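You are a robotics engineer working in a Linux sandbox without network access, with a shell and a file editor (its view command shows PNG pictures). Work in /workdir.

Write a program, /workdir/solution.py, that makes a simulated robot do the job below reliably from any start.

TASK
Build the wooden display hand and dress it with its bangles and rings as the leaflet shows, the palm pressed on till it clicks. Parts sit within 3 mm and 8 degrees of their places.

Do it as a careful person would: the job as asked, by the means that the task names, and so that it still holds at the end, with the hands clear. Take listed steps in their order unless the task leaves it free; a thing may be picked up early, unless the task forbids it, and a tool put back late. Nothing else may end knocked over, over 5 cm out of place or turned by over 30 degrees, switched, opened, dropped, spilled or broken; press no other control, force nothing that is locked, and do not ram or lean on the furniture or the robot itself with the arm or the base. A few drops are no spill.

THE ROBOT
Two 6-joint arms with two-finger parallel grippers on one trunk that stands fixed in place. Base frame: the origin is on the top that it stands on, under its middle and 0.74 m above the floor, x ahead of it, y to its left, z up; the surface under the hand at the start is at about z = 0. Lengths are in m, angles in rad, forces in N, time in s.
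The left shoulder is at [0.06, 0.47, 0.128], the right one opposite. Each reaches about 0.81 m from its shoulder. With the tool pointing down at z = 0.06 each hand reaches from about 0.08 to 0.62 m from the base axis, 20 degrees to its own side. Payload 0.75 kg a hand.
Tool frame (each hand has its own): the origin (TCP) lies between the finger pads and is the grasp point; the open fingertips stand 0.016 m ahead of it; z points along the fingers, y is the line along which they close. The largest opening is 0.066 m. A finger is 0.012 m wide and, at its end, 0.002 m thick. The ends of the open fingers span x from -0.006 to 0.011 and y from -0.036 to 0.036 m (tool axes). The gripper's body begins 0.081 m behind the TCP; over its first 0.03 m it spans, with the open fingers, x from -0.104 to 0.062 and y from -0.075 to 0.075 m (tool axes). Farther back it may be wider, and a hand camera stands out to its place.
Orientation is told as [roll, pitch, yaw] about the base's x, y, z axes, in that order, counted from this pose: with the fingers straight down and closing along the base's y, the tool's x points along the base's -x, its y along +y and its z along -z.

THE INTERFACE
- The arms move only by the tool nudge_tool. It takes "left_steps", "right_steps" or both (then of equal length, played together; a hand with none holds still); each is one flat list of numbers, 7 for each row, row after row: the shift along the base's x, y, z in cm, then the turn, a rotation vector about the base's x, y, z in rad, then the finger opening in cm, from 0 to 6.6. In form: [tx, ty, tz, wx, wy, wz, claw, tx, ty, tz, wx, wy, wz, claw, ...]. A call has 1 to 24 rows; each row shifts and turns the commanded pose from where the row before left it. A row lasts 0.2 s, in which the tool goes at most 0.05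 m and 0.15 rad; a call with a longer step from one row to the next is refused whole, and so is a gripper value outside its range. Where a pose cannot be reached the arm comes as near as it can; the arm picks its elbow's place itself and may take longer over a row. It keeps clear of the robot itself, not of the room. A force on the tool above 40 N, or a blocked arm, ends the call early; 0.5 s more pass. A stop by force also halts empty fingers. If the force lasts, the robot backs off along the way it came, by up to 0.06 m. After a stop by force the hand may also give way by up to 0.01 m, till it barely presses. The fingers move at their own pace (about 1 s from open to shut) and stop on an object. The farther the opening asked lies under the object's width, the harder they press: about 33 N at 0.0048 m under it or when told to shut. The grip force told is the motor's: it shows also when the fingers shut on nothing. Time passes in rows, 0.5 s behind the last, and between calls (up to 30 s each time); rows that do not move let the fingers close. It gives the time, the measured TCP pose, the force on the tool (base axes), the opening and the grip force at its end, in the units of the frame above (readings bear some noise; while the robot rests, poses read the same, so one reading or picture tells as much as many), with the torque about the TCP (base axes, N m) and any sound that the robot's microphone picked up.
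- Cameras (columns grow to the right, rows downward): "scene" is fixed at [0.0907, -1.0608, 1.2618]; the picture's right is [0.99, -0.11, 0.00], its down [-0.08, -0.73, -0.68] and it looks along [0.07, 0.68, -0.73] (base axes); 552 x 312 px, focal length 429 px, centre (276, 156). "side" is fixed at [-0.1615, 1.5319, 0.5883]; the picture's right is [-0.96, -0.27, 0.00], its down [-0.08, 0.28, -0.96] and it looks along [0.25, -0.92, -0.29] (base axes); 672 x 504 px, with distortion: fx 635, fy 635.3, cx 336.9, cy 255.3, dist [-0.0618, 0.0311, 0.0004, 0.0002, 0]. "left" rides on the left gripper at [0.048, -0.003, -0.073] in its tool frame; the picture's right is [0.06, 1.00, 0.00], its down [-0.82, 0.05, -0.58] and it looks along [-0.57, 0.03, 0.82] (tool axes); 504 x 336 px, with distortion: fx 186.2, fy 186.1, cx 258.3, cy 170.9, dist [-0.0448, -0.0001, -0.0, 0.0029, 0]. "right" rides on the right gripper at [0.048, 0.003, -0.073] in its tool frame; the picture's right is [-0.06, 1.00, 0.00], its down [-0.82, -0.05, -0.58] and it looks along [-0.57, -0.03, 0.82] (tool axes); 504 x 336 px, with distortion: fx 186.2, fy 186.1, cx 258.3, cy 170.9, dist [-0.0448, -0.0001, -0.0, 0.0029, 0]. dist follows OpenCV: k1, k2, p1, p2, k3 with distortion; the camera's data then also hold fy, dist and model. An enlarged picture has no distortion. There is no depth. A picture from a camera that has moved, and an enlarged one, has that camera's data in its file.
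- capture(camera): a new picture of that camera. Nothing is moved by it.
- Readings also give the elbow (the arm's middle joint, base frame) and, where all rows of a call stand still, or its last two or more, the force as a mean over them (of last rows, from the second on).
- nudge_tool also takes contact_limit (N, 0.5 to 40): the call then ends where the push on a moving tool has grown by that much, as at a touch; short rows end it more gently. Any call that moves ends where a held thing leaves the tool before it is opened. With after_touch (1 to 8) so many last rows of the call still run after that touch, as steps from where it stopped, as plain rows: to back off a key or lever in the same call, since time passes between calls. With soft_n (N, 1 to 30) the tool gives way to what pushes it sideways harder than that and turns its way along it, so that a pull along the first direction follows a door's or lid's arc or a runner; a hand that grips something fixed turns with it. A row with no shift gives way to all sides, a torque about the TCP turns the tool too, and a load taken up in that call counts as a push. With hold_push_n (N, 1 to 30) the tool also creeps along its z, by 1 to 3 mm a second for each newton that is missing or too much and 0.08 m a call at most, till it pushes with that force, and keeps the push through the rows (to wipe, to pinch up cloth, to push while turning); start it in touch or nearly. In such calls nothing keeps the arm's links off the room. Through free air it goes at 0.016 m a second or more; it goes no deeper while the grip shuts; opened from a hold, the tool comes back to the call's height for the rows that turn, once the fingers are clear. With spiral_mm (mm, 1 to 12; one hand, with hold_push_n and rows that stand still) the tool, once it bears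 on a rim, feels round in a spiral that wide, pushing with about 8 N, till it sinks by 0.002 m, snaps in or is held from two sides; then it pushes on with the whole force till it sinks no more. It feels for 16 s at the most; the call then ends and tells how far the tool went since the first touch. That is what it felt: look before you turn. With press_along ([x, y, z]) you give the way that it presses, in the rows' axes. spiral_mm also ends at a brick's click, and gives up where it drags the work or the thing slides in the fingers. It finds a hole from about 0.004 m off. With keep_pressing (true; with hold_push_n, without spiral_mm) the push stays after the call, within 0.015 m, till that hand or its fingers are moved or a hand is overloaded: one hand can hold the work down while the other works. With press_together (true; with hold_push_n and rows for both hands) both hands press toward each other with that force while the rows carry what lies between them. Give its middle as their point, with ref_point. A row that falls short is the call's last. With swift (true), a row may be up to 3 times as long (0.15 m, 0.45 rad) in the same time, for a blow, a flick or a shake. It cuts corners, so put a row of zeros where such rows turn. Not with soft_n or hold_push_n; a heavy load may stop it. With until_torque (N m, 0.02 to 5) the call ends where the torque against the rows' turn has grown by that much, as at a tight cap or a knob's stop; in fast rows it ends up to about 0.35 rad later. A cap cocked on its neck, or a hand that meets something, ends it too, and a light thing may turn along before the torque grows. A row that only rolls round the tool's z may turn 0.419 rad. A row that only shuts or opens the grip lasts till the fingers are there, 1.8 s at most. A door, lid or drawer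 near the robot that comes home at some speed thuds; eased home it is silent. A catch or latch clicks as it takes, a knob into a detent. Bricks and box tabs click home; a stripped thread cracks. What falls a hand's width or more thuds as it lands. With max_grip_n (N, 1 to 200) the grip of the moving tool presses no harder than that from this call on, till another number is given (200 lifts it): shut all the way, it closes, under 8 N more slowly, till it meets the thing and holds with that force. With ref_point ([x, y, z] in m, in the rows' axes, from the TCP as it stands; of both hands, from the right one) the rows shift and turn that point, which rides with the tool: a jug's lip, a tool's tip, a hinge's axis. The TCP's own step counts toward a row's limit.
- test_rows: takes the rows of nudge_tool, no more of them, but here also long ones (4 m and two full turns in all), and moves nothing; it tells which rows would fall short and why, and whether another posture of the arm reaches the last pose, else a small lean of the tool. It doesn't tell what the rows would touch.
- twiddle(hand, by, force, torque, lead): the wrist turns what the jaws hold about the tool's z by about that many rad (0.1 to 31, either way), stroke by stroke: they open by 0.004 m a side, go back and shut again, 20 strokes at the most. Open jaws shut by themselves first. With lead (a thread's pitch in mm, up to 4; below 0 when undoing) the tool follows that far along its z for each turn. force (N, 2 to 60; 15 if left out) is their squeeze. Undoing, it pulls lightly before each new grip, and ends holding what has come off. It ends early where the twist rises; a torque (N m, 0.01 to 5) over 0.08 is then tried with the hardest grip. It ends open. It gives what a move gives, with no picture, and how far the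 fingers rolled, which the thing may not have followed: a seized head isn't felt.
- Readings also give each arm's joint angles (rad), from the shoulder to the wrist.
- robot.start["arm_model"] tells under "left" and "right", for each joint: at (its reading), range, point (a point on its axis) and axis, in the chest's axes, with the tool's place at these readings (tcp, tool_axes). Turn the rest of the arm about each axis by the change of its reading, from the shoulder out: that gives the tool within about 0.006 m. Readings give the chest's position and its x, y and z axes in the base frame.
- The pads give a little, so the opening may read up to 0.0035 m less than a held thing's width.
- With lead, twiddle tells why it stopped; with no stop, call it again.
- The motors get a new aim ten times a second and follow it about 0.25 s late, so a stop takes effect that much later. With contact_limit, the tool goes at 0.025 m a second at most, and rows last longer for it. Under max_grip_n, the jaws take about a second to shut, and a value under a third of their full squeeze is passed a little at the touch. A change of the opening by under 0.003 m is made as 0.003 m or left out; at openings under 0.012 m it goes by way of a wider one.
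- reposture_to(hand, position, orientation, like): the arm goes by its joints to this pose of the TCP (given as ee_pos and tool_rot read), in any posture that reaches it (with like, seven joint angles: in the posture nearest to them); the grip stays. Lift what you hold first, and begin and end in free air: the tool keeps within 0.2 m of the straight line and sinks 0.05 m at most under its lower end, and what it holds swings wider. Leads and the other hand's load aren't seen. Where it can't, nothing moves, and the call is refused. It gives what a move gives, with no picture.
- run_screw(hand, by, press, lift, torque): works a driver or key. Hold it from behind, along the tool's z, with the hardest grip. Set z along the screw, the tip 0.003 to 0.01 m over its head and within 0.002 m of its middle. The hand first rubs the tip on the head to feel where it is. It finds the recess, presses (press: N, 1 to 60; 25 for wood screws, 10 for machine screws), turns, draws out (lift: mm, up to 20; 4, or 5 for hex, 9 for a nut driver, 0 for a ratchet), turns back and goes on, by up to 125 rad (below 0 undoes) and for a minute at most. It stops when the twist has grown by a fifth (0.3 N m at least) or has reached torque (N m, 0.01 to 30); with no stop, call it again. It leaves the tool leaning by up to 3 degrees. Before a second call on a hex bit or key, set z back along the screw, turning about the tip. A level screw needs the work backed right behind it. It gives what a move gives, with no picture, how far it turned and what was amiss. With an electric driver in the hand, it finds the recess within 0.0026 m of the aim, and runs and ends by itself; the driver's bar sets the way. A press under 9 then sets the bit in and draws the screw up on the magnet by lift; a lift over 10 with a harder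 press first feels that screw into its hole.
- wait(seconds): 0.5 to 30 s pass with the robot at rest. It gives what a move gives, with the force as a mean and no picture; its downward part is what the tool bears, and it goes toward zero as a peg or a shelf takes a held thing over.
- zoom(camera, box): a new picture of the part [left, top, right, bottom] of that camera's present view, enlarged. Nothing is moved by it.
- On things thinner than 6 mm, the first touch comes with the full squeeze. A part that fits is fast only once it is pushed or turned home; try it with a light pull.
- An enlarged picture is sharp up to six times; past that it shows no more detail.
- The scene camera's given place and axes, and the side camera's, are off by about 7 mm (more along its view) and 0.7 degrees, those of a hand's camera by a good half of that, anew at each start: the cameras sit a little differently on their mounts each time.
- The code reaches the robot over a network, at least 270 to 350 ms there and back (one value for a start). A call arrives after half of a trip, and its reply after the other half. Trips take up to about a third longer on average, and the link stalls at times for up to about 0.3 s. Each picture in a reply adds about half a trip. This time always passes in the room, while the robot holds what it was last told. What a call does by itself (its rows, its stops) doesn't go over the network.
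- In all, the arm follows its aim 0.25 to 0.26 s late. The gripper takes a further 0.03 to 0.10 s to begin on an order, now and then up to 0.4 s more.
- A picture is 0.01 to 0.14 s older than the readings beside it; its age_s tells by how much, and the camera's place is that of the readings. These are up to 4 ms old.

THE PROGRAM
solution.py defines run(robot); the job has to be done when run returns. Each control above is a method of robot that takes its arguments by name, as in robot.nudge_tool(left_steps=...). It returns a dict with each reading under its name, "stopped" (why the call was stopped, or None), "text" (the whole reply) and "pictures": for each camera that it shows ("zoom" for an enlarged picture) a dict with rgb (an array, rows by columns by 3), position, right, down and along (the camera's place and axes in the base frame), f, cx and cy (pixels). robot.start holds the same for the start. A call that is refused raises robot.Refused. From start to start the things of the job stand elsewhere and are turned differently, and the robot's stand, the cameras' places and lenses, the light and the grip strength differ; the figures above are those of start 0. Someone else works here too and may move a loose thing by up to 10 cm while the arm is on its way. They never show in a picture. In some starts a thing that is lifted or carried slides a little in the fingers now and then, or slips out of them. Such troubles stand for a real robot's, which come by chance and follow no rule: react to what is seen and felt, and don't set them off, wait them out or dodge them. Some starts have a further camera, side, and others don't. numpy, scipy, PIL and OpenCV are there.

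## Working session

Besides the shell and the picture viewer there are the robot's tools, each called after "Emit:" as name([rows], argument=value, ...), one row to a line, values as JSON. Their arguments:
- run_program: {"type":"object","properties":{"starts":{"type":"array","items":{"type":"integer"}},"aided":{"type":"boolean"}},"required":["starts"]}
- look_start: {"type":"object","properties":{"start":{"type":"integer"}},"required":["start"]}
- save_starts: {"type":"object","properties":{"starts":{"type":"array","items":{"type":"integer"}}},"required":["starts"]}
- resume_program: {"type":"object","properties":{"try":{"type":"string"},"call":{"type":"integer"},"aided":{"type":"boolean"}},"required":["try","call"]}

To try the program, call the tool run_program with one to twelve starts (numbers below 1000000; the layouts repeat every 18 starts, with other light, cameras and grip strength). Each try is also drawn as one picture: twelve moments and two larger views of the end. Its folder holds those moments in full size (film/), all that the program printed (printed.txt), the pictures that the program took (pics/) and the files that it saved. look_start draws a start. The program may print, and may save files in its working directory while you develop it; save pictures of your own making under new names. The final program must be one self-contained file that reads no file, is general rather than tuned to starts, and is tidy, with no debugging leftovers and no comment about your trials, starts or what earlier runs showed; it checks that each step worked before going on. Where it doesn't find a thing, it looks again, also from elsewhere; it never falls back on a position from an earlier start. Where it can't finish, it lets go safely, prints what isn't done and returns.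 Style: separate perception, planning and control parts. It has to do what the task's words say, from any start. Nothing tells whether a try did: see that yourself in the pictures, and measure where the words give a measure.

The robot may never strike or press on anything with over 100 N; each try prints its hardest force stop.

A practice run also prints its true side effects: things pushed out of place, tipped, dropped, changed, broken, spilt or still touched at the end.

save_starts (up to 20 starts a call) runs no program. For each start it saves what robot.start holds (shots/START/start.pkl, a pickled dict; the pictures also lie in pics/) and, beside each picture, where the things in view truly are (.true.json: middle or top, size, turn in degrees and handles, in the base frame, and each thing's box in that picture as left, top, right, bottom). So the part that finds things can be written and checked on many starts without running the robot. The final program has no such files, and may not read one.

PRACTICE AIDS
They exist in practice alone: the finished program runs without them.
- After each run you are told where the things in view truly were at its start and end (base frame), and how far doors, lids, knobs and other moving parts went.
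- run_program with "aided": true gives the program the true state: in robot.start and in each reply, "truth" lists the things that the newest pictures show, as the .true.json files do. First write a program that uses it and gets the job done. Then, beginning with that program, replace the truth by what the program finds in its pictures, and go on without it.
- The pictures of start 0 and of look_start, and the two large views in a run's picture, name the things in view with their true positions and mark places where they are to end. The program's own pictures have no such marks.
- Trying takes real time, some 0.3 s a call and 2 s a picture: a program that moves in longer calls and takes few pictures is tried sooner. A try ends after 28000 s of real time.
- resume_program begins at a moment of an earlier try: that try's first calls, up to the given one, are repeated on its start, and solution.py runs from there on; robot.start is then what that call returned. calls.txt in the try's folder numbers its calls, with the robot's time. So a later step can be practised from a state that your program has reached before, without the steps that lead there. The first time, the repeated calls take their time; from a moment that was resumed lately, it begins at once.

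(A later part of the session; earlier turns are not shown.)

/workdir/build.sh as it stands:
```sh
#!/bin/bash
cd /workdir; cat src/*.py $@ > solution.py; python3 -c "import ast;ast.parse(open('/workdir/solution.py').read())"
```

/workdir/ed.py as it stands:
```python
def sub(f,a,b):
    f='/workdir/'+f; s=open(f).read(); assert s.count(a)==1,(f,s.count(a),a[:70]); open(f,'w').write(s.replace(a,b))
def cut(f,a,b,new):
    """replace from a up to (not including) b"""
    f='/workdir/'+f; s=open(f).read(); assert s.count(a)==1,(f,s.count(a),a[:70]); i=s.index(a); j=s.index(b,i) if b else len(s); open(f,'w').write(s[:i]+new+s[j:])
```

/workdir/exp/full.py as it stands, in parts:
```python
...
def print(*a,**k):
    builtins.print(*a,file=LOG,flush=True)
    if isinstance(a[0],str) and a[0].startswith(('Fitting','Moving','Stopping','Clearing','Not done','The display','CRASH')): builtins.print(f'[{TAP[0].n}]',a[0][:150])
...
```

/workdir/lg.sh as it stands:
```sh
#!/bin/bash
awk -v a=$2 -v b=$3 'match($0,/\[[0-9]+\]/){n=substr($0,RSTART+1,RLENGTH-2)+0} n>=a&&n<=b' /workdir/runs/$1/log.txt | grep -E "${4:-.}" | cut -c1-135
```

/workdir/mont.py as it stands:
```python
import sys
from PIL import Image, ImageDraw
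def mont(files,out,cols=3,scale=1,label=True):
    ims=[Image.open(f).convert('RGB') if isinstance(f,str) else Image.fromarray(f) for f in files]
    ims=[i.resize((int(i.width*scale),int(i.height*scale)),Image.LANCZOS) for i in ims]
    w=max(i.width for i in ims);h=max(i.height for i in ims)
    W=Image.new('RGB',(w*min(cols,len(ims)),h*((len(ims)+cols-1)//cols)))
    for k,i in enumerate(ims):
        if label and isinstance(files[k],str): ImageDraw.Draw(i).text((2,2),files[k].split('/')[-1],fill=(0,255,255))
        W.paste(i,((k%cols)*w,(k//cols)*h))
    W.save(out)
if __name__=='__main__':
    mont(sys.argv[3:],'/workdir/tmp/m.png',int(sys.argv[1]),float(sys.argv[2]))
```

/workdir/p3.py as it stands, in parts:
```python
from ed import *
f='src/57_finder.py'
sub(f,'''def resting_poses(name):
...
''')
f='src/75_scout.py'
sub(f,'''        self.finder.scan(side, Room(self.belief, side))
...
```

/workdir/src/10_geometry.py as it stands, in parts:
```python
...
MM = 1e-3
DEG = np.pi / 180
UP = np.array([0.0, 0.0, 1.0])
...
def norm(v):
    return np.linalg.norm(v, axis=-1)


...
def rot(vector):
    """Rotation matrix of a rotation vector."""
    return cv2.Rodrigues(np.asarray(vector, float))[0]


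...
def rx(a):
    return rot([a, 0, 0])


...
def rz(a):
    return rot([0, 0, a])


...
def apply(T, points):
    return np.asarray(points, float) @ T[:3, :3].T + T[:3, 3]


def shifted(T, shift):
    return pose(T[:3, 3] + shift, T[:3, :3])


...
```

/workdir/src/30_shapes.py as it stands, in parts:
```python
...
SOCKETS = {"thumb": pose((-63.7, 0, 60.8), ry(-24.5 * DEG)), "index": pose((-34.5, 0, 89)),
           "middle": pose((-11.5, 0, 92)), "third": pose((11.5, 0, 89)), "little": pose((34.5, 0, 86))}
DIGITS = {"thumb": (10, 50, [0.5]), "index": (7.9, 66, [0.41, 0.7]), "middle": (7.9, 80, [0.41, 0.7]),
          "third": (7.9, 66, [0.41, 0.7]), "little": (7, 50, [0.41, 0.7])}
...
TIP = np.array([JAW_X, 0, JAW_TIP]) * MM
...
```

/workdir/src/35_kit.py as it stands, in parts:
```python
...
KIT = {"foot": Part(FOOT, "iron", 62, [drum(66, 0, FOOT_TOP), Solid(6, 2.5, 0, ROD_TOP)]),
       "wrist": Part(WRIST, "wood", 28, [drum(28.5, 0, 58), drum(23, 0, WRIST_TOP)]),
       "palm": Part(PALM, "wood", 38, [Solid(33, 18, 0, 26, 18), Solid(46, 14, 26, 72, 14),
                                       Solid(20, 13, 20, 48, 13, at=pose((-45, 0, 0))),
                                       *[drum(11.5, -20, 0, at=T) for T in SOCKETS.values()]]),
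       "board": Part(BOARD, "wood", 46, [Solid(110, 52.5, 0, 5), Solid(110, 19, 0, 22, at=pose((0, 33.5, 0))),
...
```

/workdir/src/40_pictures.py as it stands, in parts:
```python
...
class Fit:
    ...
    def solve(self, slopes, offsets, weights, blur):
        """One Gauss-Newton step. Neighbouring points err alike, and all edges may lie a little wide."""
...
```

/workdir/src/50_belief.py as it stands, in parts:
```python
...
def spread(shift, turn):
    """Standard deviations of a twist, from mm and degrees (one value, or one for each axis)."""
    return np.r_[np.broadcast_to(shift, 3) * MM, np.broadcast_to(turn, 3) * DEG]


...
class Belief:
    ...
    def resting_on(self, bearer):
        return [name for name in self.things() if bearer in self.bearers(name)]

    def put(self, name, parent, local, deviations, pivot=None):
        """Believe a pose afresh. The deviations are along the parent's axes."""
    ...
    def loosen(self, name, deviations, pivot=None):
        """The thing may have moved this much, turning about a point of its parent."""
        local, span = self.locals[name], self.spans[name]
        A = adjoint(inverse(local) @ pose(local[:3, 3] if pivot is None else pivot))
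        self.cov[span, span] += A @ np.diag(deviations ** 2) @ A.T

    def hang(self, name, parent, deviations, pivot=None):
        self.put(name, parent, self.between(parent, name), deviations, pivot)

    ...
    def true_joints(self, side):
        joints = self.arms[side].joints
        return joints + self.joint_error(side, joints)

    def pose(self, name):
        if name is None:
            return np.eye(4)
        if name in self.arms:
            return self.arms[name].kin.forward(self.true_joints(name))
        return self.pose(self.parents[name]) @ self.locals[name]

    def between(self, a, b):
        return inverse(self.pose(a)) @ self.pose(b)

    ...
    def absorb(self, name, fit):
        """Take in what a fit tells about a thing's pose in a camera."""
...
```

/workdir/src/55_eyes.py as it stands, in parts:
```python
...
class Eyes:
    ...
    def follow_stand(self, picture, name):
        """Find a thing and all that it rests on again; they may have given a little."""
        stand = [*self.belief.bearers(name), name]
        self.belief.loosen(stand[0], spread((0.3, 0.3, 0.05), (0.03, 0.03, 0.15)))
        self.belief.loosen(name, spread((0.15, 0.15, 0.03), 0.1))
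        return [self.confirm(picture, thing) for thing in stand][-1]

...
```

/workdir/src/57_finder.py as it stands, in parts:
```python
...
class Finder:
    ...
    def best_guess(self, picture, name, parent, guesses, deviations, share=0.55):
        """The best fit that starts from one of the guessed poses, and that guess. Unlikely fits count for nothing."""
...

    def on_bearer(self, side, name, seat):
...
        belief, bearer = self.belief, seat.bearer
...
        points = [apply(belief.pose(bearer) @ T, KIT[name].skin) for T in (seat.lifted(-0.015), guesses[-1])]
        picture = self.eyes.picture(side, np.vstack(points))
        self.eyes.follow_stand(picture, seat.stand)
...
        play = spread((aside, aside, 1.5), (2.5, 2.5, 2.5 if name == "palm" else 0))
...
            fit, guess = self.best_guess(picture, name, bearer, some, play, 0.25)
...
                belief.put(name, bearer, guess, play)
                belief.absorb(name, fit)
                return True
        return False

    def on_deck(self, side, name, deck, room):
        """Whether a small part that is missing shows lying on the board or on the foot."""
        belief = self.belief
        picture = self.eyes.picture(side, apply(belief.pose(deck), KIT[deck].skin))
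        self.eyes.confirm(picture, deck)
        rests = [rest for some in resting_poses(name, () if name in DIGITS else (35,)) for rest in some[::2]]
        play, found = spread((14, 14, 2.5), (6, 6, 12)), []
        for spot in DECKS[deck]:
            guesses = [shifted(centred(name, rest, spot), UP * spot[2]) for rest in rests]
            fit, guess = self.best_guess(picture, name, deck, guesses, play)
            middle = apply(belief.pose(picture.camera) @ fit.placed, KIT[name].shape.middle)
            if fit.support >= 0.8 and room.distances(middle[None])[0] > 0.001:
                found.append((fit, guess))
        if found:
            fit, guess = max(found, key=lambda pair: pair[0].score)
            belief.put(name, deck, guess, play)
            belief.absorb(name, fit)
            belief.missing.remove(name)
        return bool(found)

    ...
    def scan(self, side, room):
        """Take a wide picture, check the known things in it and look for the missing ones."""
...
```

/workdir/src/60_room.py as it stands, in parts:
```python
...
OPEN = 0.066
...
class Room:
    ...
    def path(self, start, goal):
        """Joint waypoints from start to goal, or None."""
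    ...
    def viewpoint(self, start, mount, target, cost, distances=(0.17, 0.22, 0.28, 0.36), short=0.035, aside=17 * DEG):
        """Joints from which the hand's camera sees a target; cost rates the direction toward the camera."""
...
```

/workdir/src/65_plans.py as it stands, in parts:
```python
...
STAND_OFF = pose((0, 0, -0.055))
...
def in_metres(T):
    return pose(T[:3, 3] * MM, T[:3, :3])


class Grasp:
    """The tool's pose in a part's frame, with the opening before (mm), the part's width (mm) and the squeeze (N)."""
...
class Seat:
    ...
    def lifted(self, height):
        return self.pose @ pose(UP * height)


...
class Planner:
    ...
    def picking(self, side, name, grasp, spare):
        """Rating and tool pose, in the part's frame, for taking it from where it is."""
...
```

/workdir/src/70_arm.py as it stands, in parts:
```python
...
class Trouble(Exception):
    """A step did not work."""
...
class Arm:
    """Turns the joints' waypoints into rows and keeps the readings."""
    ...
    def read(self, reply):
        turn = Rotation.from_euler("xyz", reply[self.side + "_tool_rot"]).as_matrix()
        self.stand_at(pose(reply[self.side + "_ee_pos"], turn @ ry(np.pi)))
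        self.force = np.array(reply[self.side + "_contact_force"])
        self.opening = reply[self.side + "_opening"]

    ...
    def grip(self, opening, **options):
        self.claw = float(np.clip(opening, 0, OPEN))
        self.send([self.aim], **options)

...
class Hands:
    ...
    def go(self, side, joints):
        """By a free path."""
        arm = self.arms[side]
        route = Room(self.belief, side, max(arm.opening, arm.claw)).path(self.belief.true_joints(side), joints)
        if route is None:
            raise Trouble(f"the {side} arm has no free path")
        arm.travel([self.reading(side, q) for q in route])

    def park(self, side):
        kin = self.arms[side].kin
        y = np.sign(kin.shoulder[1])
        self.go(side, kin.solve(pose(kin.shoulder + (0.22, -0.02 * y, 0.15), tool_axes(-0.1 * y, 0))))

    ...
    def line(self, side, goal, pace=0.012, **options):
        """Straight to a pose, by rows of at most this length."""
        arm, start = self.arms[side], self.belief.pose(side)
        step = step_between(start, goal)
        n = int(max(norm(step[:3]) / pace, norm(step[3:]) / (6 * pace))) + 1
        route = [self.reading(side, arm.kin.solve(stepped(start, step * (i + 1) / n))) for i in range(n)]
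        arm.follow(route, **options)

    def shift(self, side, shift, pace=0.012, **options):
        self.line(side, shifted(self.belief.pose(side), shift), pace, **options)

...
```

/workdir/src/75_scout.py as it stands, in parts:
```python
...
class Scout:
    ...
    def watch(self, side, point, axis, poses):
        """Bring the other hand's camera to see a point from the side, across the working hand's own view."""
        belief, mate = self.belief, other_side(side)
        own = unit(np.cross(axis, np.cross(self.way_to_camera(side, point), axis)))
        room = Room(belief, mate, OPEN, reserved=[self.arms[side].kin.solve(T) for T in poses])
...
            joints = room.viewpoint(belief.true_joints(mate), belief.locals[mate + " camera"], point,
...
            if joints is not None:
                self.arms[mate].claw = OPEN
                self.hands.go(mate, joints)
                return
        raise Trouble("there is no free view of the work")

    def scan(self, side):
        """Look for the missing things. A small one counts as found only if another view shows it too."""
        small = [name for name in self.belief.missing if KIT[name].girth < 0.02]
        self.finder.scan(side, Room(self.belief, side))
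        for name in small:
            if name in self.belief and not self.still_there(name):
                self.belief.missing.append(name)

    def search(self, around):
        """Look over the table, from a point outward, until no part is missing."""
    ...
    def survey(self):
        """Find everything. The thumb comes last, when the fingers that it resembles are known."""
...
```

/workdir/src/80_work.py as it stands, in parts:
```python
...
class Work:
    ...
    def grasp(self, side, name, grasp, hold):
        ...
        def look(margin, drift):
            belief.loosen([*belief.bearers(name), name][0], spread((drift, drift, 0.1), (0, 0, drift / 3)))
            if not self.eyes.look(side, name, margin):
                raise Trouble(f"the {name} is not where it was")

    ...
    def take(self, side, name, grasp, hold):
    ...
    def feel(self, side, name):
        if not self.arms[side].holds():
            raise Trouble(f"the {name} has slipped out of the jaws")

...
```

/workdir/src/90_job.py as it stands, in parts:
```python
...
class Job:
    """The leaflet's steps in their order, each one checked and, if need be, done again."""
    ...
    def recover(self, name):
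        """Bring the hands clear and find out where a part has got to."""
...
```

```bash
cd /workdir && cp -r src bak/src029 && cat > tmp/p4.py <<'E'
import sys; sys.path.insert(0,'/workdir')
from ed import *
cut('src/75_scout.py','''        joints = room.viewpoint(belief.true_joints(mate), belief.locals[mate + " camera"], point,''','''    def scan(self, side):''','''        for short in (0.035, 0.055, 0.1):
            joints = room.viewpoint(belief.true_joints(mate), belief.locals[mate + " camera"], point,
                                    lambda way: 2.5 * (way @ own) ** 2 + 2 * abs(way @ axis - 0.35), short=short)
            if joints is not None:
                self.arms[mate].claw = OPEN
                self.hands.go(mate, joints)
                return
        raise Trouble("there is no free view of the work")

''')
cut('src/57_finder.py','''    def on_bearer(self, side, name, seat):''','''    def on_deck(''','''    def on_bearer(self, side, name, seat):
        """Whether a part shows on its bearer, near its seat or else higher up, and not where its like is."""
        belief, bearer = self.belief, seat.bearer
        guesses = [seat.lifted(height) for height in np.arange(0, seat.entry, 0.003)]
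        points = [apply(belief.pose(bearer) @ T, KIT[name].skin) for T in (seat.lifted(-0.015), guesses[-1])]
        picture = self.eyes.picture(side, np.vstack(points))
        self.eyes.follow_stand(picture, seat.stand)
        likes = [belief.between(picture.camera, other) for other in belief.resting_on(bearer)
                 if other != name and KIT[other].shape is KIT[name].shape]
        aside, near = (0.4, 5) if name in DIGITS else (0.8, 2)
        play = spread((aside, aside, 1.5), (2.5, 2.5, 2.5 if name == "palm" else 0))
        for some in filter(None, (guesses[:near], guesses[:1], guesses[near:])):
            fit, guess = self.best_guess(picture, name, bearer, some, play, 0.25)
            if fit.support >= 0.7 and all(norm((fit.placed - T)[:3, 3]) > 0.005 for T in likes):
                belief.put(name, bearer, guess, play)
                belief.absorb(name, fit)
                return True
        return False

''')
E
python3 tmp/p4.py
cat > t24.py <<'E'
from dev import *
import glob,re,sys
np.set_printoptions(precision=1,suppress=True,linewidth=170)
S=in_metres(SOCKETS['thumb'])
for d in sorted(sum((glob.glob(f'runs/{r}_*') for r in sys.argv[1:]),[])):
    L=open(d+'/log.txt').read().split('\n'); on=False
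    for i,l in enumerate(L):
        if l.startswith('====='): on='palm' in l
        if on and 'take.grasp.grip' in l:
            ops=[x.split('op ')[-1] for x in L[i:i+3] if ' op ' in x]
            F=re.search(r'F (\[.*?\])',L[i-1]).group(1) if ' F ' in L[i-1] else ''
            m=[x for x in L[i+3:i+6] if 'palm: ok' in x]
            out=''
            if m:
                t,r=[np.array(x.split(),float) for x in re.findall(r'\[(.*?)\]',m[0].split('->')[1])]
                T=pose(t*MM,rot(r*DEG))@S; a=T[:3,2]; p=T[:3,3]
                s=(TIP[0]-p[0])/a[0]; c=p+s*a
                out=f'past axis {(TIP[2]-c[2])/MM:.1f} y {c[1]/MM:.1f} under top {-s/MM:.1f} axis tilt {np.arcsin(a[2])/DEG:.0f} skew {np.arcsin(a[1])/DEG:.0f} ax {a[0]:.0f} lean {np.arcsin(T[2,0])/DEG:.0f}'
            print(d[5:],F,ops,out)
E
python3 t24.py 024 025 026 029; grep -n "SOCKETS\b" src/30_shapes.py | head; sed -n '/^def palm_shape/,/^$/p;/^PALM/,/^$/p' src/30_shapes.py; grep -n "TIP" src/30_shapes.py
```

```text
024_start1 [-7.2 -8.7  5.7] ['22.4/30', '21.7/30', '21.7/30'] past axis -1.1 y -0.2 under top 7.0 axis tilt -12 skew -1 ax 1 lean 18
024_start117 [-2.1 -9.6  1.1] ['22.8/33', '21.6/33', '21.6/33'] past axis 3.9 y 0.2 under top 3.7 axis tilt -9 skew 1 ax 1 lean 17
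024_start121 [7.9 4.1 8. ] ['22.7/33', '21.6/33', '21.6/33'] past axis 5.4 y 0.2 under top 3.2 axis tilt -5 skew -1 ax 1 lean 15
024_start123 [2.1 1.1 5. ] ['22.8/33', '21.6/33', '21.6/33'] past axis 5.7 y -0.0 under top 3.9 axis tilt -16 skew 1 ax -1 lean 20
025_start108 [3.7 1.9 4.3] ['22.7/33', '21.6/33', '21.6/33'] past axis 6.4 y 0.1 under top 3.6 axis tilt -15 skew 1 ax -1 lean 20
025_start110 [-0.7 -1.1  3.2] ['22.7/33', '21.7/33', '21.7/33'] past axis 4.4 y -0.1 under top 4.3 axis tilt -15 skew -2 ax 1 lean 12
025_start111 [2.1 2.3 4.1] ['22.8/33', '21.5/33', '21.5/33'] 
025_start113 [-0.4 -1.9  4.5] ['22.8/33', '21.5/33', '21.5/33'] past axis 3.4 y -0.4 under top 4.2 axis tilt -12 skew -1 ax 1 lean 12
025_start114 [ 1.8 -1.4  5.8] ['23.0/28', '21.6/28'] 
025_start114 [ 2.3 -1.8  5.3] ['22.7/28', '21.6/28', '21.6/28'] past axis 3.1 y 0.4 under top 3.8 axis tilt -4 skew 1 ax -1 lean 21
025_start115 [14.5  7.2 -0.6] ['22.0/33', '21.7/33', '21.7/33'] past axis -1.1 y -0.2 under top 6.4 axis tilt -13 skew -1 ax 1 lean 19
025_start118 [1.6 1.2 4.4] ['22.8/33', '21.7/33', '21.7/33'] past axis 2.2 y 0.2 under top 4.6 axis tilt -13 skew 0 ax -1 lean 20
025_start119 [-1.1 -0.1  4.2] ['22.8/32', '21.6/32', '21.6/32'] past axis 3.1 y 0.3 under top 1.5 axis tilt -5 skew 1 ax -1 lean 21
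026_start120 [ 4.4 12.  -2.3] ['22.9/29', '21.8/29', '21.8/30'] past axis 4.8 y 0.1 under top 2.8 axis tilt -18 skew 2 ax -1 lean 21
026_start122 [ 0.8 -0.9  4.1] ['22.4/32', '21.8/32', '21.8/32'] past axis 8.3 y 0.2 under top 2.6 axis tilt -15 skew 1 ax -1 lean 20
026_start124 [-1.7 -2.7  4.4] ['21.8/33', '21.5/33', '21.5/33'] past axis 6.8 y 0.0 under top 4.2 axis tilt -3 skew 1 ax -1 lean 20
026_start125 [-5.9 -9.7  9.1] ['0.0/26', '28.2/0'] 
026_start125 [-3.9 -4.6  2.4] ['28.2/0', '66.0/0'] 
026_start125 [ -5.8 -11.9  14. ] ['0.0/26', '28.9/0'] 
026_start125 [-1.2 -1.3  2.3] ['28.9/0', '28.9/0'] 
026_start125 [0.4 2.1 5.5] ['22.8/32', '21.8/33', '21.8/33'] past axis 5.8 y 0.2 under top 3.1 axis tilt -7 skew 1 ax -1 lean 21
026_start127 [ -5.6 -10.1   0.1] ['22.1/29', '21.6/29', '21.6/29'] past axis 3.3 y -0.1 under top 6.5 axis tilt -11 skew -1 ax 1 lean 20
026_start130 [-2.   1.5  5.3] ['22.3/33', '21.6/33', '21.6/33'] past axis 4.9 y -0.3 under top 4.5 axis tilt -10 skew -1 ax 1 lean 21
026_start134 [10.7  9.3 -1.7] ['22.1/34', '21.6/33', '21.6/33'] past axis 1.3 y -0.6 under top 5.8 axis tilt -10 skew -0 ax 1 lean 16
026_start136 [1.5 1.4 4.2] ['22.7/33', '21.8/34', '21.8/34'] 
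029_start125 [-3.7 -3.   2.3] ['22.8', '21.8', '21.8'] past axis 2.3 y 0.3 under top 5.4 axis tilt -2 skew -0 ax -1 lean 20
029_start126 [2.8 1.3 3.7] ['22.6', '21.8', '21.8'] past axis 5.7 y 0.1 under top 4.1 axis tilt -15 skew 1 ax -1 lean 21
029_start130 [-2.5  1.5  5.4] ['22.8', '21.6', '21.6'] past axis 2.6 y -0.1 under top 3.7 axis tilt -20 skew -2 ax 1 lean 14
029_start134 [11.7  9.1 -0.6] ['22.1', '21.6'] 
029_start134 [11.8  8.8  0. ] ['22.1', '21.6'] 
029_start134 [13.6 12.5 -0.1] ['22.3', '21.6', '21.6'] past axis 2.7 y -0.4 under top 4.2 axis tilt -11 skew -0 ax 1 lean 19
84:SOCKETS = {"thumb": pose((-63.7, 0, 60.8), ry(-24.5 * DEG)), "index": pose((-34.5, 0, 89)),
106:    neck = apply(SOCKETS["thumb"], lathe([(11.8, -15.5), (0, -15.5)], 32))
109:    for name, T in SOCKETS.items():
def palm_shape():
    body = np.array([oval(*s) for s in ((0, 0, 0), (20.8, 18.8, 0), (35.7, 16, 26), (45, 13, 50), (46.5, 12, 72),
                                        (0, 0, 72))])
    slot = bar([(0, 0, 3), (6.5, 3, 3), (6.5, 3, -0.05), (7.5, 4, -0.05)])
    neck = apply(SOCKETS["thumb"], lathe([(11.8, -15.5), (0, -15.5)], 32))
    ball = np.array([oval(0, 0, 8, x=-15), oval(13.4, 13.4, 8, x=-15), oval(20.2, 13, 31.6, x=-36), *neck])
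    knuckles = []
    for name, T in SOCKETS.items():
        r, low = (11.8, -15.5) if name == "thumb" else (11, 72 - T[2, 3])
        knuckles.append(apply(T, lathe([(r, low), (r, -0.8), (r - 0.8, 0), (4.4, 0), (4.4, -14), (0, -14)])))
    return Shape(body, slot, ball, *knuckles)

PALM = palm_shape()
BOARD_HOLES = [(x, 33.5, 22) for x in (-86, -43, 0, 43, 86)]
BOARD_POSTS = [(x, -25.5, 18) for x in (-70, 0, 70)]
BOARD = Shape(block(110, 52.5, 0, 5), block(110, 19, 5, 22)[1:] + (0, 33.5, 0),
              *[lathe([(10.5, -13), (10.5, 0), (7.5, 0), (7.5, 6), (0, 6)]) + p for p in BOARD_POSTS])
LEAFLET_FACE = pose((0, -95, 0), rx(-27 * DEG))
LEAFLET = Shape(apply(LEAFLET_FACE, block(210, 1, 0, 297)))
CASE = Shape(block(80, 55, 35, 70))
DIGIT_SHAPES = {name: digit_shape(*size) for name, size in DIGITS.items()}
JAW_TIP, JAW_X = 16, 4.1
TIP = np.array([JAW_X, 0, JAW_TIP]) * MM

132:JAW_TIP, JAW_X = 16, 4.1
133:TIP = np.array([JAW_X, 0, JAW_TIP]) * MM
149:            rings.append(bar([((high - low) / 2, thick / 2, JAW_TIP - back)])[0] + middle)
```

```bash
cd /workdir && cat > exp/palm.py <<'E'
def _prun(self):
    for side in self.arms:
        self.hands.shift(side, UP * 0.05, 0.03); self.hands.park(side)
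    self.scout.survey()
    B,W=self.belief,self.work; socket=SOCKETS['thumb']; S=in_metres(socket)
    def meas(side):
        T=B.between(side,'palm')@S; a=T[:3,2]; p=T[:3,3]; s=(TIP[0]-p[0])/a[0]; c=p+s*a
        return f'{(TIP[2]-c[2])/MM:.1f}/{-s/MM:.1f}/{np.arcsin(a[2])/DEG:.0f}'
    _grip=Arm.grip; M={}
    def g(arm,opening,**o):
        if opening==0 and o:
            M['a']=meas(arm.side)
            if M['settle']: self.hands.settle(arm.side,B.pose('palm')@M['hold'],TIP,B.pose(arm.side)[:3,2],MM,1.5*MM,3)
            M['b']=meas(arm.side)
        _grip(arm,opening,**o)
    Arm.grip=g
    for roll in (np.pi/2,-np.pi/2):
      for under,beyond,settle in ((4.5,5.5,0),(3.3,7.5,0),(3.3,7.5,1),(4,6.5,1)):
        gs=[Grasp(apply(socket,(-1,0,-under)),socket[:3,:3]@rz(face*19*DEG)@rx(face*100*DEG)@rz(face*roll),beyond,29,23.6,200,0) for face in (1,-1)]
        r,hold,side,grasp=max([(*W.planner.picking(side,'palm',x,0.06),side,x) for side in self.arms for x in gs],key=lambda o:o[0])
        if hold is None: continue
        M.update(settle=settle,hold=hold); T0=B.pose('palm')
        try:
            W.take(side,'palm',grasp,hold); c=meas(side)
            q=B.true_joints(side); self.hands.go(side,self.arms[side].kin.solve(shifted(B.pose(side),UP*0.12))); self.hands.go(side,q)
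            W.feel(side,'palm'); B.loosen('palm',spread(1.5,3),TIP); self.eyes.look(side,'palm')
            builtins.print(f'{roll:.0f} {under} {beyond} {settle}: {M["a"]} {M["b"]} | {c} {meas(side)}')
            self.hands.line(side,shifted(T0@B.between('palm',side),UP*0.02)); self.hands.line(side,T0@B.between('palm',side),0.004,free=False)
            B.hang('palm',None,spread((4,4,2),4)); self.arms[side].grip(0.03); self.hands.line(side,B.pose(side)@STAND_OFF,0.008)
        except Trouble as e:
            builtins.print(f'{roll:.0f} {under} {beyond} {settle}: {M.get("a")} {M.get("b")} {e}')
        self.recover('palm')
Job.run=_prun
E
./build.sh exp/rig.py exp/full.py exp/palm.py
```

```text
(no output)
```

Emit:
run_program(starts=[134,115,1,114,130], aided=true)

```text
start 134: the program ran to its end; ended at 375 s after 209 calls; force stops 0; side effects: none; picture: runs/030_start134/film.png
truly, at the start (base frame, m): display foot middle [0.272, -0.022, 0.06], turned 114.0 degrees; wooden wrist middle [0.139, -0.184, 0.038], turned 77.0 degrees; resin bangle middle [0.231, -0.367, 0.008], turned -142.0 degrees; resin bangle middle [0.368, -0.48, 0.008], turned -122.0 degrees; resin bangle middle [0.49, -0.232, 0.008], turned -73.0 degrees; wooden thumb middle [0.407, 0.013, 0.032], turned -65.0 degrees; medium wooden finger middle [0.262, 0.271, 0.049], turned -110.0 degrees; long wooden finger middle [0.233, 0.19, 0.056], turned -110.0 degrees; medium wooden finger middle [0.205, 0.109, 0.049], turned -110.0 degrees; short wooden finger middle [0.248, 0.231, 0.041], turned -110.0 degrees; band ring middle [0.178, 0.21, 0.023], turned -110.0 degrees; band ring middle [0.154, 0.144, 0.023], turned -110.0 degrees; band ring middle [0.201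, 0.276, 0.023], turned -110.0 degrees; wooden palm middle [0.341, -0.218, 0.015], turned -160.0 degrees; peg board middle [0.202, 0.202, 0.012], turned -110.0 degrees; leaflet middle [0.57, 0.189, 0.133], turned -88.0 degrees
truly, at the end (base frame, m): display foot middle [0.272, -0.022, 0.06], turned 114.0 degrees; wooden wrist middle [0.139, -0.184, 0.038], turned 77.0 degrees; resin bangle middle [0.231, -0.367, 0.008], turned -142.0 degrees; resin bangle middle [0.368, -0.48, 0.008], turned -122.0 degrees; resin bangle middle [0.49, -0.232, 0.008], turned -73.0 degrees; wooden thumb middle [0.407, 0.013, 0.032], turned -65.0 degrees; medium wooden finger middle [0.262, 0.271, 0.049], turned -110.0 degrees; long wooden finger middle [0.233, 0.19, 0.056], turned -110.0 degrees; medium wooden finger middle [0.205, 0.109, 0.049], turned -110.0 degrees; short wooden finger middle [0.248, 0.231, 0.041], turned -110.0 degrees; band ring middle [0.178, 0.21, 0.023], turned -110.0 degrees; band ring middle [0.154, 0.144, 0.023], turned -110.0 degrees; band ring middle [0.201, 0.276, 0.023], turned -110.0 degrees; wooden palm middle [0.337, -0.229, 0.015], turned -155.0 degrees; peg board middle [0.202, 0.202, 0.012], turned -110.0 degrees; necklace case middle [0.61, -0.49, 0.053], turned -87.0 degrees
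2 4.5 5.5 0: 4.4/4.9/-10 4.4/4.9/-10 the jaws did not close on the palm
2 3.3 7.5 0: 7.2/3.3/-10 7.2/3.3/-10 | 6.0/2.9/-10 6.0/2.9/-10
2 3.3 7.5 1: 7.2/3.0/-10 7.2/3.0/-10 | 5.8/2.7/-10 6.0/3.1/-15
2 4 6.5 1: 4.6/4.2/-10 6.8/3.6/-10 | 8.4/3.6/-10 8.4/3.5/-10
-2 4.5 5.5 0: 4.4/4.2/-10 4.4/4.2/-10 | 4.0/4.3/-11 4.3/4.1/-11
-2 3.3 7.5 0: 6.8/3.0/-10 6.8/3.0/-10 | 5.8/3.2/-11 5.7/3.3/-11
-2 3.3 7.5 1: 6.6/2.7/-10 6.6/2.7/-10 | 6.2/3.2/-12 6.5/3.1/-12
-2 4 6.5 1: 6.4/3.1/-10 6.4/3.1/-10 | 5.3/3.8/-11 5.9/3.4/-11
[209] Not done: wrist, red bangle, white bangle, green bangle, palm, thumb, index, middle, third, little, gold ring, silver ring, blue ring.

start 115: the program ran to its end; ended at 240 s after 140 calls; force stops 0; side effects: none; picture: runs/030_start115/film.png
truly, at the start (base frame, m): display foot middle [0.186, -0.062, 0.06], turned -91.0 degrees; wooden wrist middle [0.347, -0.024, 0.038], turned -33.0 degrees; resin bangle middle [0.148, -0.28, 0.008], turned 126.0 degrees; resin bangle middle [0.416, -0.142, 0.008], turned 171.0 degrees; resin bangle middle [0.348, -0.426, 0.008], turned -22.0 degrees; wooden thumb middle [0.208, 0.092, 0.032], turned 118.0 degrees; medium wooden finger middle [0.443, 0.218, 0.049], turned -120.0 degrees; long wooden finger middle [0.4, 0.144, 0.056], turned -120.0 degrees; medium wooden finger middle [0.357, 0.07, 0.049], turned -120.0 degrees; short wooden finger middle [0.422, 0.181, 0.041], turned -120.0 degrees; band ring middle [0.349, 0.174, 0.023], turned -120.0 degrees; band ring middle [0.314, 0.113, 0.023], turned -120.0 degrees; band ring middle [0.384, 0.234, 0.023], turned -120.0 degrees; wooden palm middle [0.423, -0.277, 0.015], turned -179.0 degrees; peg board middle [0.371, 0.161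, 0.012], turned -120.0 degrees; leaflet middle [0.602, 0.061, 0.133], turned -90.0 degrees
truly, at the end (base frame, m): display foot middle [0.186, -0.062, 0.06], turned -91.0 degrees; wooden wrist middle [0.347, -0.024, 0.038], turned -33.0 degrees; resin bangle middle [0.148, -0.28, 0.008], turned 126.0 degrees; resin bangle middle [0.416, -0.142, 0.008], turned 171.0 degrees; resin bangle middle [0.348, -0.426, 0.008], turned -22.0 degrees; wooden thumb middle [0.208, 0.092, 0.032], turned 118.0 degrees; medium wooden finger middle [0.443, 0.218, 0.049], turned -120.0 degrees; long wooden finger middle [0.4, 0.144, 0.056], turned -120.0 degrees; medium wooden finger middle [0.357, 0.07, 0.049], turned -120.0 degrees; short wooden finger middle [0.422, 0.181, 0.041], turned -120.0 degrees; band ring middle [0.349, 0.174, 0.023], turned -120.0 degrees; band ring middle [0.314, 0.113, 0.023], turned -120.0 degrees; band ring middle [0.384, 0.234, 0.023], turned -120.0 degrees; wooden palm middle [0.408, -0.277, 0.015], turned -172.0 degrees; peg board middle [0.371, 0.161, 0.012], turned -120.0 degrees
2 4.5 5.5 0: 3.6/4.6/-10 3.6/4.6/-10 | 3.2/5.3/-10 3.4/5.5/-10
2 3.3 7.5 0: 5.6/3.6/-10 5.6/3.6/-10 | 5.0/3.7/-10 5.4/3.8/-10
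2 3.3 7.5 1: 5.8/2.7/-10 6.0/3.8/-10 | 5.5/3.5/-10 5.6/3.6/-10
2 4 6.5 1: -0.4/4.4/-9 6.2/4.0/-10 | 7.1/3.5/-11 7.2/3.5/-11
[140] Not done: wrist, red bangle, white bangle, green bangle, palm, thumb, index, middle, third, little, gold ring, silver ring, blue ring.

start 1: the program ran to its end; ended at 336 s after 211 calls; force stops 0; side effects: none; picture: runs/030_start1/film.png
truly, at the start (base frame, m): display foot middle [0.351, 0.036, 0.06], turned 15.0 degrees; wooden wrist middle [0.184, -0.035, 0.038], turned -27.0 degrees; resin bangle middle [0.181, -0.344, 0.008], turned 95.0 degrees; resin bangle middle [0.182, -0.195, 0.008], turned -2.0 degrees; resin bangle middle [0.566, -0.181, 0.008], turned -139.0 degrees; wooden thumb middle [0.396, 0.196, 0.032], turned 31.0 degrees; medium wooden finger middle [0.275, 0.348, 0.049], turned -73.0 degrees; long wooden finger middle [0.3, 0.266, 0.056], turned -73.0 degrees; medium wooden finger middle [0.325, 0.183, 0.049], turned -73.0 degrees; short wooden finger middle [0.288, 0.307, 0.041], turned -73.0 degrees; band ring middle [0.244, 0.249, 0.023], turned -73.0 degrees; band ring middle [0.264, 0.182, 0.023], turned -73.0 degrees; band ring middle [0.223, 0.316, 0.023], turned -73.0 degrees; wooden palm middle [0.381, -0.104, 0.015], turned -14.0 degrees; necklace case middle [0.66, -0.44, 0.053], turned -87.0 degrees; leaflet middle [0.584, 0.372, 0.133], turned -97.0 degrees
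truly, at the end (base frame, m): display foot middle [0.351, 0.036, 0.06], turned 15.0 degrees; wooden wrist middle [0.184, -0.035, 0.038], turned -27.0 degrees; resin bangle middle [0.181, -0.344, 0.008], turned 95.0 degrees; resin bangle middle [0.182, -0.195, 0.008], turned -2.0 degrees; resin bangle middle [0.566, -0.181, 0.008], turned -139.0 degrees; wooden thumb middle [0.396, 0.196, 0.032], turned 31.0 degrees; medium wooden finger middle [0.275, 0.348, 0.049], turned -73.0 degrees; long wooden finger middle [0.3, 0.266, 0.056], turned -73.0 degrees; medium wooden finger middle [0.325, 0.183, 0.049], turned -73.0 degrees; short wooden finger middle [0.288, 0.307, 0.041], turned -73.0 degrees; band ring middle [0.244, 0.249, 0.023], turned -73.0 degrees; band ring middle [0.223, 0.316, 0.023], turned -73.0 degrees; wooden palm middle [0.392, -0.107, 0.015], turned -3.0 degrees; peg board middle [0.268, 0.256, 0.012], turned -73.0 degrees; leaflet middle [0.584, 0.372, 0.133], turned -97.0 degrees; necklace case middle [0.66, -0.44, 0.053], turned -87.0 degrees
2 4.5 5.5 0: 2.9/7.3/-11 2.9/7.3/-11 | 1.9/6.2/-12 1.6/6.1/-12
2 3.3 7.5 0: 6.2/4.4/-10 6.2/4.4/-10 | 5.8/4.1/-11 5.7/4.0/-11
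2 3.3 7.5 1: 7.0/3.4/-10 7.0/3.4/-10 | 6.6/3.5/-11 6.7/3.5/-11
2 4 6.5 1: 6.1/4.6/-10 6.1/4.6/-10 | 5.3/4.5/-11 5.4/4.5/-11
-2 4.5 5.5 0: 4.1/4.6/-10 4.1/4.6/-10 | 4.2/3.9/-11 4.2/3.8/-11
-2 3.3 7.5 0: 5.7/4.9/-11 5.7/4.9/-11 | 5.7/4.2/-12 5.8/4.0/-12
-2 3.3 7.5 1: 5.6/5.8/-10 6.9/4.5/-10 | 7.4/-0.2/-13 7.4/-0.3/-13
[211] Not done: wrist, red bangle, white bangle, green bangle, palm, thumb, index, middle, third, little, gold ring, silver ring, blue ring.

start 114: the program ran to its end; ended at 225 s after 132 calls; force stops 0; side effects: none; picture: runs/030_start114/film.png
truly, at the start (base frame, m): display foot middle [0.185, -0.031, 0.06], turned -89.0 degrees; wooden wrist middle [-0.074, -0.072, 0.038], turned -87.0 degrees; resin bangle middle [0.153, -0.339, 0.008], turned -11.0 degrees; resin bangle middle [0.189, -0.239, 0.008], turned 5.0 degrees; resin bangle middle [0.346, -0.082, 0.008], turned -105.0 degrees; wooden thumb middle [0.316, 0.057, 0.032], turned -28.0 degrees; medium wooden finger middle [0.309, 0.357, 0.049], turned -101.0 degrees; long wooden finger middle [0.293, 0.273, 0.056], turned -101.0 degrees; medium wooden finger middle [0.277, 0.188, 0.049], turned -101.0 degrees; short wooden finger middle [0.301, 0.315, 0.041], turned -101.0 degrees; band ring middle [0.235, 0.284, 0.023], turned -101.0 degrees; band ring middle [0.222, 0.215, 0.023], turned -101.0 degrees; band ring middle [0.248, 0.353, 0.023], turned -101.0 degrees; wooden palm middle [0.342, -0.377, 0.015], turned 111.0 degrees; necklace case middle [0.56, -0.44, 0.053], turned -87.0 degrees; necklace case middle [0.56, -0.44, 0.018], turned -94.0 degrees
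truly, at the end (base frame, m): display foot middle [0.185, -0.031, 0.06], turned -89.0 degrees; wooden wrist middle [-0.074, -0.072, 0.038], turned -87.0 degrees; resin bangle middle [0.153, -0.339, 0.008], turned -11.0 degrees; resin bangle middle [0.189, -0.239, 0.008], turned 5.0 degrees; resin bangle middle [0.346, -0.082, 0.008], turned -105.0 degrees; wooden thumb middle [0.316, 0.057, 0.032], turned -28.0 degrees; medium wooden finger middle [0.309, 0.357, 0.049], turned -101.0 degrees; long wooden finger middle [0.293, 0.273, 0.056], turned -101.0 degrees; medium wooden finger middle [0.277, 0.188, 0.049], turned -101.0 degrees; short wooden finger middle [0.301, 0.315, 0.041], turned -101.0 degrees; band ring middle [0.235, 0.284, 0.023], turned -101.0 degrees; band ring middle [0.222, 0.215, 0.023], turned -101.0 degrees; band ring middle [0.248, 0.353, 0.023], turned -101.0 degrees; wooden palm middle [0.34, -0.365, 0.015], turned 123.0 degrees; peg board middle [0.26, 0.279, 0.012], turned -101.0 degrees; necklace case middle [0.56, -0.44, 0.053], turned -87.0 degrees
-2 4.5 5.5 0: 5.6/5.4/-10 5.6/5.4/-10 | 6.1/4.8/-12 5.8/4.8/-11
-2 3.3 7.5 0: 5.8/2.8/-10 5.8/2.8/-10 | 6.4/2.2/-12 6.5/2.1/-14
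-2 3.3 7.5 1: 5.5/3.4/-10 5.6/3.4/-10 | 6.6/1.5/-13 6.8/1.4/-13
-2 4 6.5 1: 5.7/3.6/-10 5.7/3.6/-10 | 6.8/2.7/-12 6.7/2.7/-12
[132] Not done: wrist, red bangle, white bangle, green bangle, palm, thumb, index, middle, third, little, gold ring, silver ring, blue ring.

start 130: the program ran to its end; ended at 384 s after 227 calls; force stops 0; side effects: none; picture: runs/030_start130/film.png
truly, at the start (base frame, m): display foot middle [0.284, 0.135, 0.06], turned 26.0 degrees; wooden wrist middle [0.054, -0.096, 0.038], turned -174.0 degrees; resin bangle middle [0.239, -0.295, 0.008], turned 58.0 degrees; resin bangle middle [0.375, -0.046, 0.008], turned 154.0 degrees; resin bangle middle [0.5, -0.198, 0.008], turned 145.0 degrees; wooden thumb middle [0.345, 0.472, 0.032], turned 150.0 degrees; medium wooden finger middle [0.278, 0.473, 0.049], turned -87.0 degrees; long wooden finger middle [0.283, 0.387, 0.056], turned -87.0 degrees; medium wooden finger middle [0.288, 0.301, 0.049], turned -87.0 degrees; short wooden finger middle [0.281, 0.43, 0.041], turned -87.0 degrees; band ring middle [0.224, 0.384, 0.023], turned -87.0 degrees; band ring middle [0.228, 0.314, 0.023], turned -87.0 degrees; band ring middle [0.22, 0.454, 0.023], turned -87.0 degrees; wooden palm middle [0.076, -0.208, 0.015], turned -11.0 degrees; necklace case middle [0.66, -0.34, 0.053], turned -87.0 degrees; peg board middle [0.249, 0.385, 0.012], turned -87.0 degrees
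truly, at the end (base frame, m): display foot middle [0.284, 0.135, 0.06], turned 26.0 degrees; wooden wrist middle [0.054, -0.096, 0.038], turned -174.0 degrees; resin bangle middle [0.239, -0.295, 0.008], turned 58.0 degrees; resin bangle middle [0.375, -0.046, 0.008], turned 154.0 degrees; resin bangle middle [0.5, -0.198, 0.008], turned 145.0 degrees; wooden thumb middle [0.345, 0.472, 0.032], turned 150.0 degrees; medium wooden finger middle [0.278, 0.473, 0.049], turned -87.0 degrees; long wooden finger middle [0.283, 0.387, 0.056], turned -87.0 degrees; medium wooden finger middle [0.288, 0.301, 0.049], turned -87.0 degrees; short wooden finger middle [0.281, 0.43, 0.041], turned -87.0 degrees; band ring middle [0.224, 0.384, 0.023], turned -87.0 degrees; band ring middle [0.228, 0.314, 0.023], turned -87.0 degrees; band ring middle [0.22, 0.454, 0.023], turned -87.0 degrees; wooden palm middle [0.08, -0.224, 0.015], turned 5.0 degrees; peg board middle [0.249, 0.385, 0.012], turned -87.0 degrees; leaflet middle [0.632, 0.41, 0.133], turned -91.0 degrees
2 4.5 5.5 0: 6.0/3.7/-10 6.0/3.7/-10 the right arm was stopped in row 4 (right hand): the held thing left the tool; the commanded pose is now the measured one
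2 3.3 7.5 0: 5.6/4.4/-10 5.6/4.4/-10 | 5.6/3.7/-11 5.4/3.6/-10
2 3.3 7.5 1: 6.0/3.0/-10 6.0/3.0/-10 | 6.1/2.5/-11 6.0/2.3/-11
2 4 6.5 1: 5.6/2.7/-10 6.4/3.9/-10 | 5.9/3.7/-10 5.6/3.5/-10
-2 4.5 5.5 0: 5.8/3.7/-10 5.8/3.7/-10 | 6.4/3.0/-11 6.4/3.0/-11
-2 3.3 7.5 0: 6.0/3.6/-10 6.0/3.6/-10 | 7.0/2.3/-12 7.4/2.2/-12
-2 3.3 7.5 1: 6.2/3.5/-10 6.2/3.6/-10 | 7.2/3.3/-11 7.2/3.2/-12
-2 4 6.5 1: 5.4/5.0/-10 6.2/4.1/-10 | 6.6/3.5/-11 6.9/3.4/-11
[227] Not done: wrist, red bangle, white bangle, green bangle, palm, thumb, index, middle, third, little, gold ring, silver ring, blue ring.
```

```bash
cd /workdir && for s in 134 130; do n=$(grep SURVEYED runs/030_start$s/log.txt | awk '{print $2}'); grep -E "palm" runs/030_start$s/log.txt | grep -v SURV | head -3 | cut -c1-130; ./lg.sh 030_start$s $((n+1)) $((n+32)) "palm|take|REPLY" | grep -v settle; done
```

```text
    [9] GUESS palm x24 sup 0.90 sh 0.97 sur 2.7 score 480 at [ 336.9 -255.3   37.1] [  22.1 -118.9 -112. ] 0.9s
    [27] l palm: ok sup 0.92 sh 1.00 sur 2.1 d [-6.  -0.8  3.2] -> [ 358.9 -264.5   18.9] [  21.8 -121.2 -111.3]
    [32] l palm: NO sup 0.79 sh 0.83 sur 0.9 d [-0.1  0.7 -0.4] -> [ 358.5 -267.2   18.9] [  21.9 -121.2 -111.3]
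    [38] r palm: ok sup 0.92 sh 0.92 sur 2.5 d [ 5.5 -3.  -9.1] -> [ 355.9 -269.1   18.9] [  21.7 -121.3 -111.3]
    [39] r palm: ok sup 0.93 sh 0.93 sur 1.3 d [-0.5  0.5  0.2] -> [ 353.8 -269.2   19.1] [  21.3 -121.4 -111.2]
  [40] 69s r take.grasp.line rows 4 F [12.1 10.9 -1.3] lead [ -5 -35  -4   7  -1  -5] op 29.0
    [41] r palm: ok sup 0.98 sh 0.90 sur 1.4 d [ 0.4  0.9 -0. ] -> [ 353.7 -269.2   19.2] [  21.5 -121.3 -111.2]
  [44] 75s r take.grasp.line rows 6 F [12.8  9.1 -0.9] lead [  3 -39   4   4 -11   0] op 29.0
    [51] MOVED palm
    [51] r palm: ok sup 0.89 sh 1.00 sur 1.9 d [ 2.4 -4.8 -8.6] -> [ 354.6 -274.8   19.1] [  20.4 -121.8 -111.8]
    [53] r palm: ok sup 0.94 sh 0.93 sur 2.9 d [-0.1 -0.   5.4] -> [ 351.6 -272.1   19.2] [  21.3 -121.3 -111.2]
    [54] r palm: ok sup 0.98 sh 0.94 sur 1.5 d [-0.4  0.4  0. ] -> [ 350.9 -270.    19.3] [  21.5 -121.3 -111.2]
  [55] 98s r take.grasp.line rows 4 F [ 8.6  6.7 -1.7] lead [ -1 -34  -7   5   1  -2] op 29.0
    [56] r palm: ok sup 0.95 sh 0.91 sur 0.7 d [-0.1  0.1  0.1] -> [ 350.9 -270.    19.3] [  21.6 -121.3 -111.2]
  [59] 103s r take.grasp.line rows 6 F [12.5  8.4 -1.7] lead [ -1 -37  -3   3  -4  -5] op 29.0
  [61] 107s r take.shift.line rows 7 F [-1.4 -1.8 -7.2] lead [ -1 -39 -19   2   6  -3] op 21.6
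  [62] 109s r take.shift.line rows 4 F [-1.2 -1.5 -6.5] lead [ -1 -36 -25   2  10   5] op 21.6
    [63] r palm: ok sup 0.91 sh 0.86 sur 0.7 d [-1.  -1.1 -0.6] -> [-71.6 -30.1  35.2] [ -77.7   79.2 -100. ]
    [66] r palm: ok sup 0.93 sh 0.86 sur 0.0 d [ 0. -0.  0.] -> [-71.6 -30.1  35.3] [ -77.8   79.1 -100.1]
    [10] GUESS palm x24 sup 0.51 sh 1.00 sur 3.0 score -53 at [ 276.8 -565.4   -3.5] [ 94.  -30.8 -35.5] 1.1s
    [10] GUESS palm x24 sup 0.56 sh 1.00 sur 1.9 score -42 at [ 270.9 -643.5    8.4] [-93.1  24.7 -18.8] 1.0s
    [15] GUESS palm x24 sup 0.90 sh 0.63 sur 1.5 score 309 at [  82.9 -169.6   20.7] [ 94.2 -10.3  -9.3] 1.0s
    [41] MOVED palm
    [41] r palm: ok sup 0.95 sh 0.93 sur 1.5 d [ 5.  -1.1 -4.6] -> [ 105.8 -164.8   18.5] [94.6 -8.7 -7.4]
    [42] r palm: ok sup 0.92 sh 0.92 sur 1.2 d [-0.3  0.5  0.6] -> [ 103.8 -165.4   18.6] [94.6 -9.1 -7.7]
  [43] 71s r take.grasp.line rows 4 F [-1.6 -0.5  4.3] lead [-5  2  5 -6 -8  1] op 29.0
    [44] r palm: ok sup 0.95 sh 0.90 sur 0.9 d [-0.2  0.4  0.2] -> [ 103.6 -165.5   18.7] [94.6 -9.  -7.8]
  [47] 77s r take.grasp.line rows 6 F [-3.7  0.2  9.1] lead [-5 -3  5 -6 -5 -1] op 28.8
  [49] 80s r take.shift.line rows 7 F [ 0.1 -1.3 -8.8] lead [ -3 -30 -18   2  13  -5] op 21.6
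  [50] REPLY stopped in row 4 (right hand): the held thing left the tool; the commanded pose is now the measured one ['stopped in row 4
  [50] 83s r take.shift.line rows 4 F [ 1.5 -2.   0. ] lead [ -1 -16  -3  -1  -3  -2] op 0.0
    [57] MOVED palm
    [57] r palm: ok sup 0.95 sh 1.00 sur 1.3 d [-8.8  0.9  7.3] -> [  93.6 -170.8   18.9] [93.8 -9.9 -9.2]
    [59] r palm: ok sup 0.90 sh 0.93 sur 2.0 d [ 0.5 -0.9 -0. ] -> [  93.1 -170.7   18.4] [93.9 -9.9 -8.7]
    [60] r palm: ok sup 0.94 sh 0.92 sur 1.4 d [-0.5  0.6  0.2] -> [  92.3 -170.6   18.6] [ 94.2 -10.   -8.6]
  [61] 102s r take.grasp.line rows 4 F [-1.3  1.3  4.7] lead [-6 -8  5 -8 -8  0] op 29.0
    [62] r palm: ok sup 0.93 sh 0.89 sur 0.9 d [-0.2  0.5 -0. ] -> [  92.1 -170.6   18.7] [ 94.2 -10.   -8.6]
  [66] 108s r take.grasp.line rows 6 F [-1.   1.2  4.9] lead [  0  -2   6 -11 -10   5] op 29.0
  [68] 112s r take.shift.line rows 7 F [-0.6 -0.3 -8.9] lead [  1 -36 -10  -1   8   1] op 21.6
  [69] 114s r take.shift.line rows 4 F [-0.1 -1.1 -7.7] lead [  1 -34  -6  -1  -1   0] op 21.6
    [70] r palm: ok sup 0.94 sh 0.86 sur 1.2 d [ 0.6 -2.4 -0.6] -> [-70.6 -30.1  36.5] [ -78.9   77.8 -101.3]
```

```bash
cd /workdir; ./lg.sh 030_start134 42 47; ./lg.sh 030_start130 45 48; ./lg.sh 030_start130 63 67; python3 mont.py 2 1.2 runs/030_start134/v0041.png runs/030_start134/v0056.png runs/030_start130/v0044.png runs/030_start130/v0062.png
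```

```text
  [42] 71s r take.grasp.settle rows 2 F [2.3 2.2 3.9] lead [-3  3 -5  4 -2 -1] op 29.0
  [43] 72s r take.grasp.settle rows 2 F [2.4 2.6 3.7] lead [-3  4 -5  4 -2  4] op 29.0
  [44] 75s r take.grasp.line rows 6 F [12.8  9.1 -0.9] lead [  3 -39   4   4 -11   0] op 29.0
  [45] 76s r grasp.g.grip rows 1 F [ 7.1  5.  -0.7] lead [  3 -27  -4   3  -1  -1] op 0.0
  [46] 78s r grasp.g.grip rows 1 F [-3.4 -3.4 -0.7] lead [  2 -26  -5   4   0  -2] op 29.0
  [47] 80s l withdraw.go.travel rows 5 F [ 0.  -0.3 -4.7] lead [  1 -42  -7  -6  -2   3] op 66.0
  [45] 73s r take.grasp.settle rows 2 F [-1.3  1.4  4.7] lead [-5 -1  7 -8 -9  2] op 29.0
  [46] 75s r take.grasp.settle rows 2 F [-1.4  0.4  4.6] lead [-4 -4  8 -8 -7  3] op 29.0
  [47] 77s r take.grasp.line rows 6 F [-3.7  0.2  9.1] lead [-5 -3  5 -6 -5 -1] op 28.8
  [48] 78s r grasp.g.grip rows 1 F [-5.3  0.8 10.4] lead [-4 -2  4 -5 -2 -1] op 22.3
  [63] 104s r take.grasp.settle rows 2 F [-1.8  1.7  4.8] lead [-2 -5  3 -9 -7  1] op 29.0
  [64] 105s r take.grasp.settle rows 2 F [-1.6 -0.5  4.6] lead [ -5  -8   7  -9 -11  -2] op 29.0
  [65] 106s r take.grasp.settle rows 2 F [-1.5  1.1  4.3] lead [-3 -9  7 -8 -5 -1] op 29.0
  [66] 108s r take.grasp.line rows 6 F [-1.   1.2  4.9] lead [  0  -2   6 -11 -10   5] op 29.0
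  [67] 110s r grasp.g.grip rows 1 F [-0.5 -0.4  6.6] lead [ -2  -5   5  -6 -11   0] op 22.3
```

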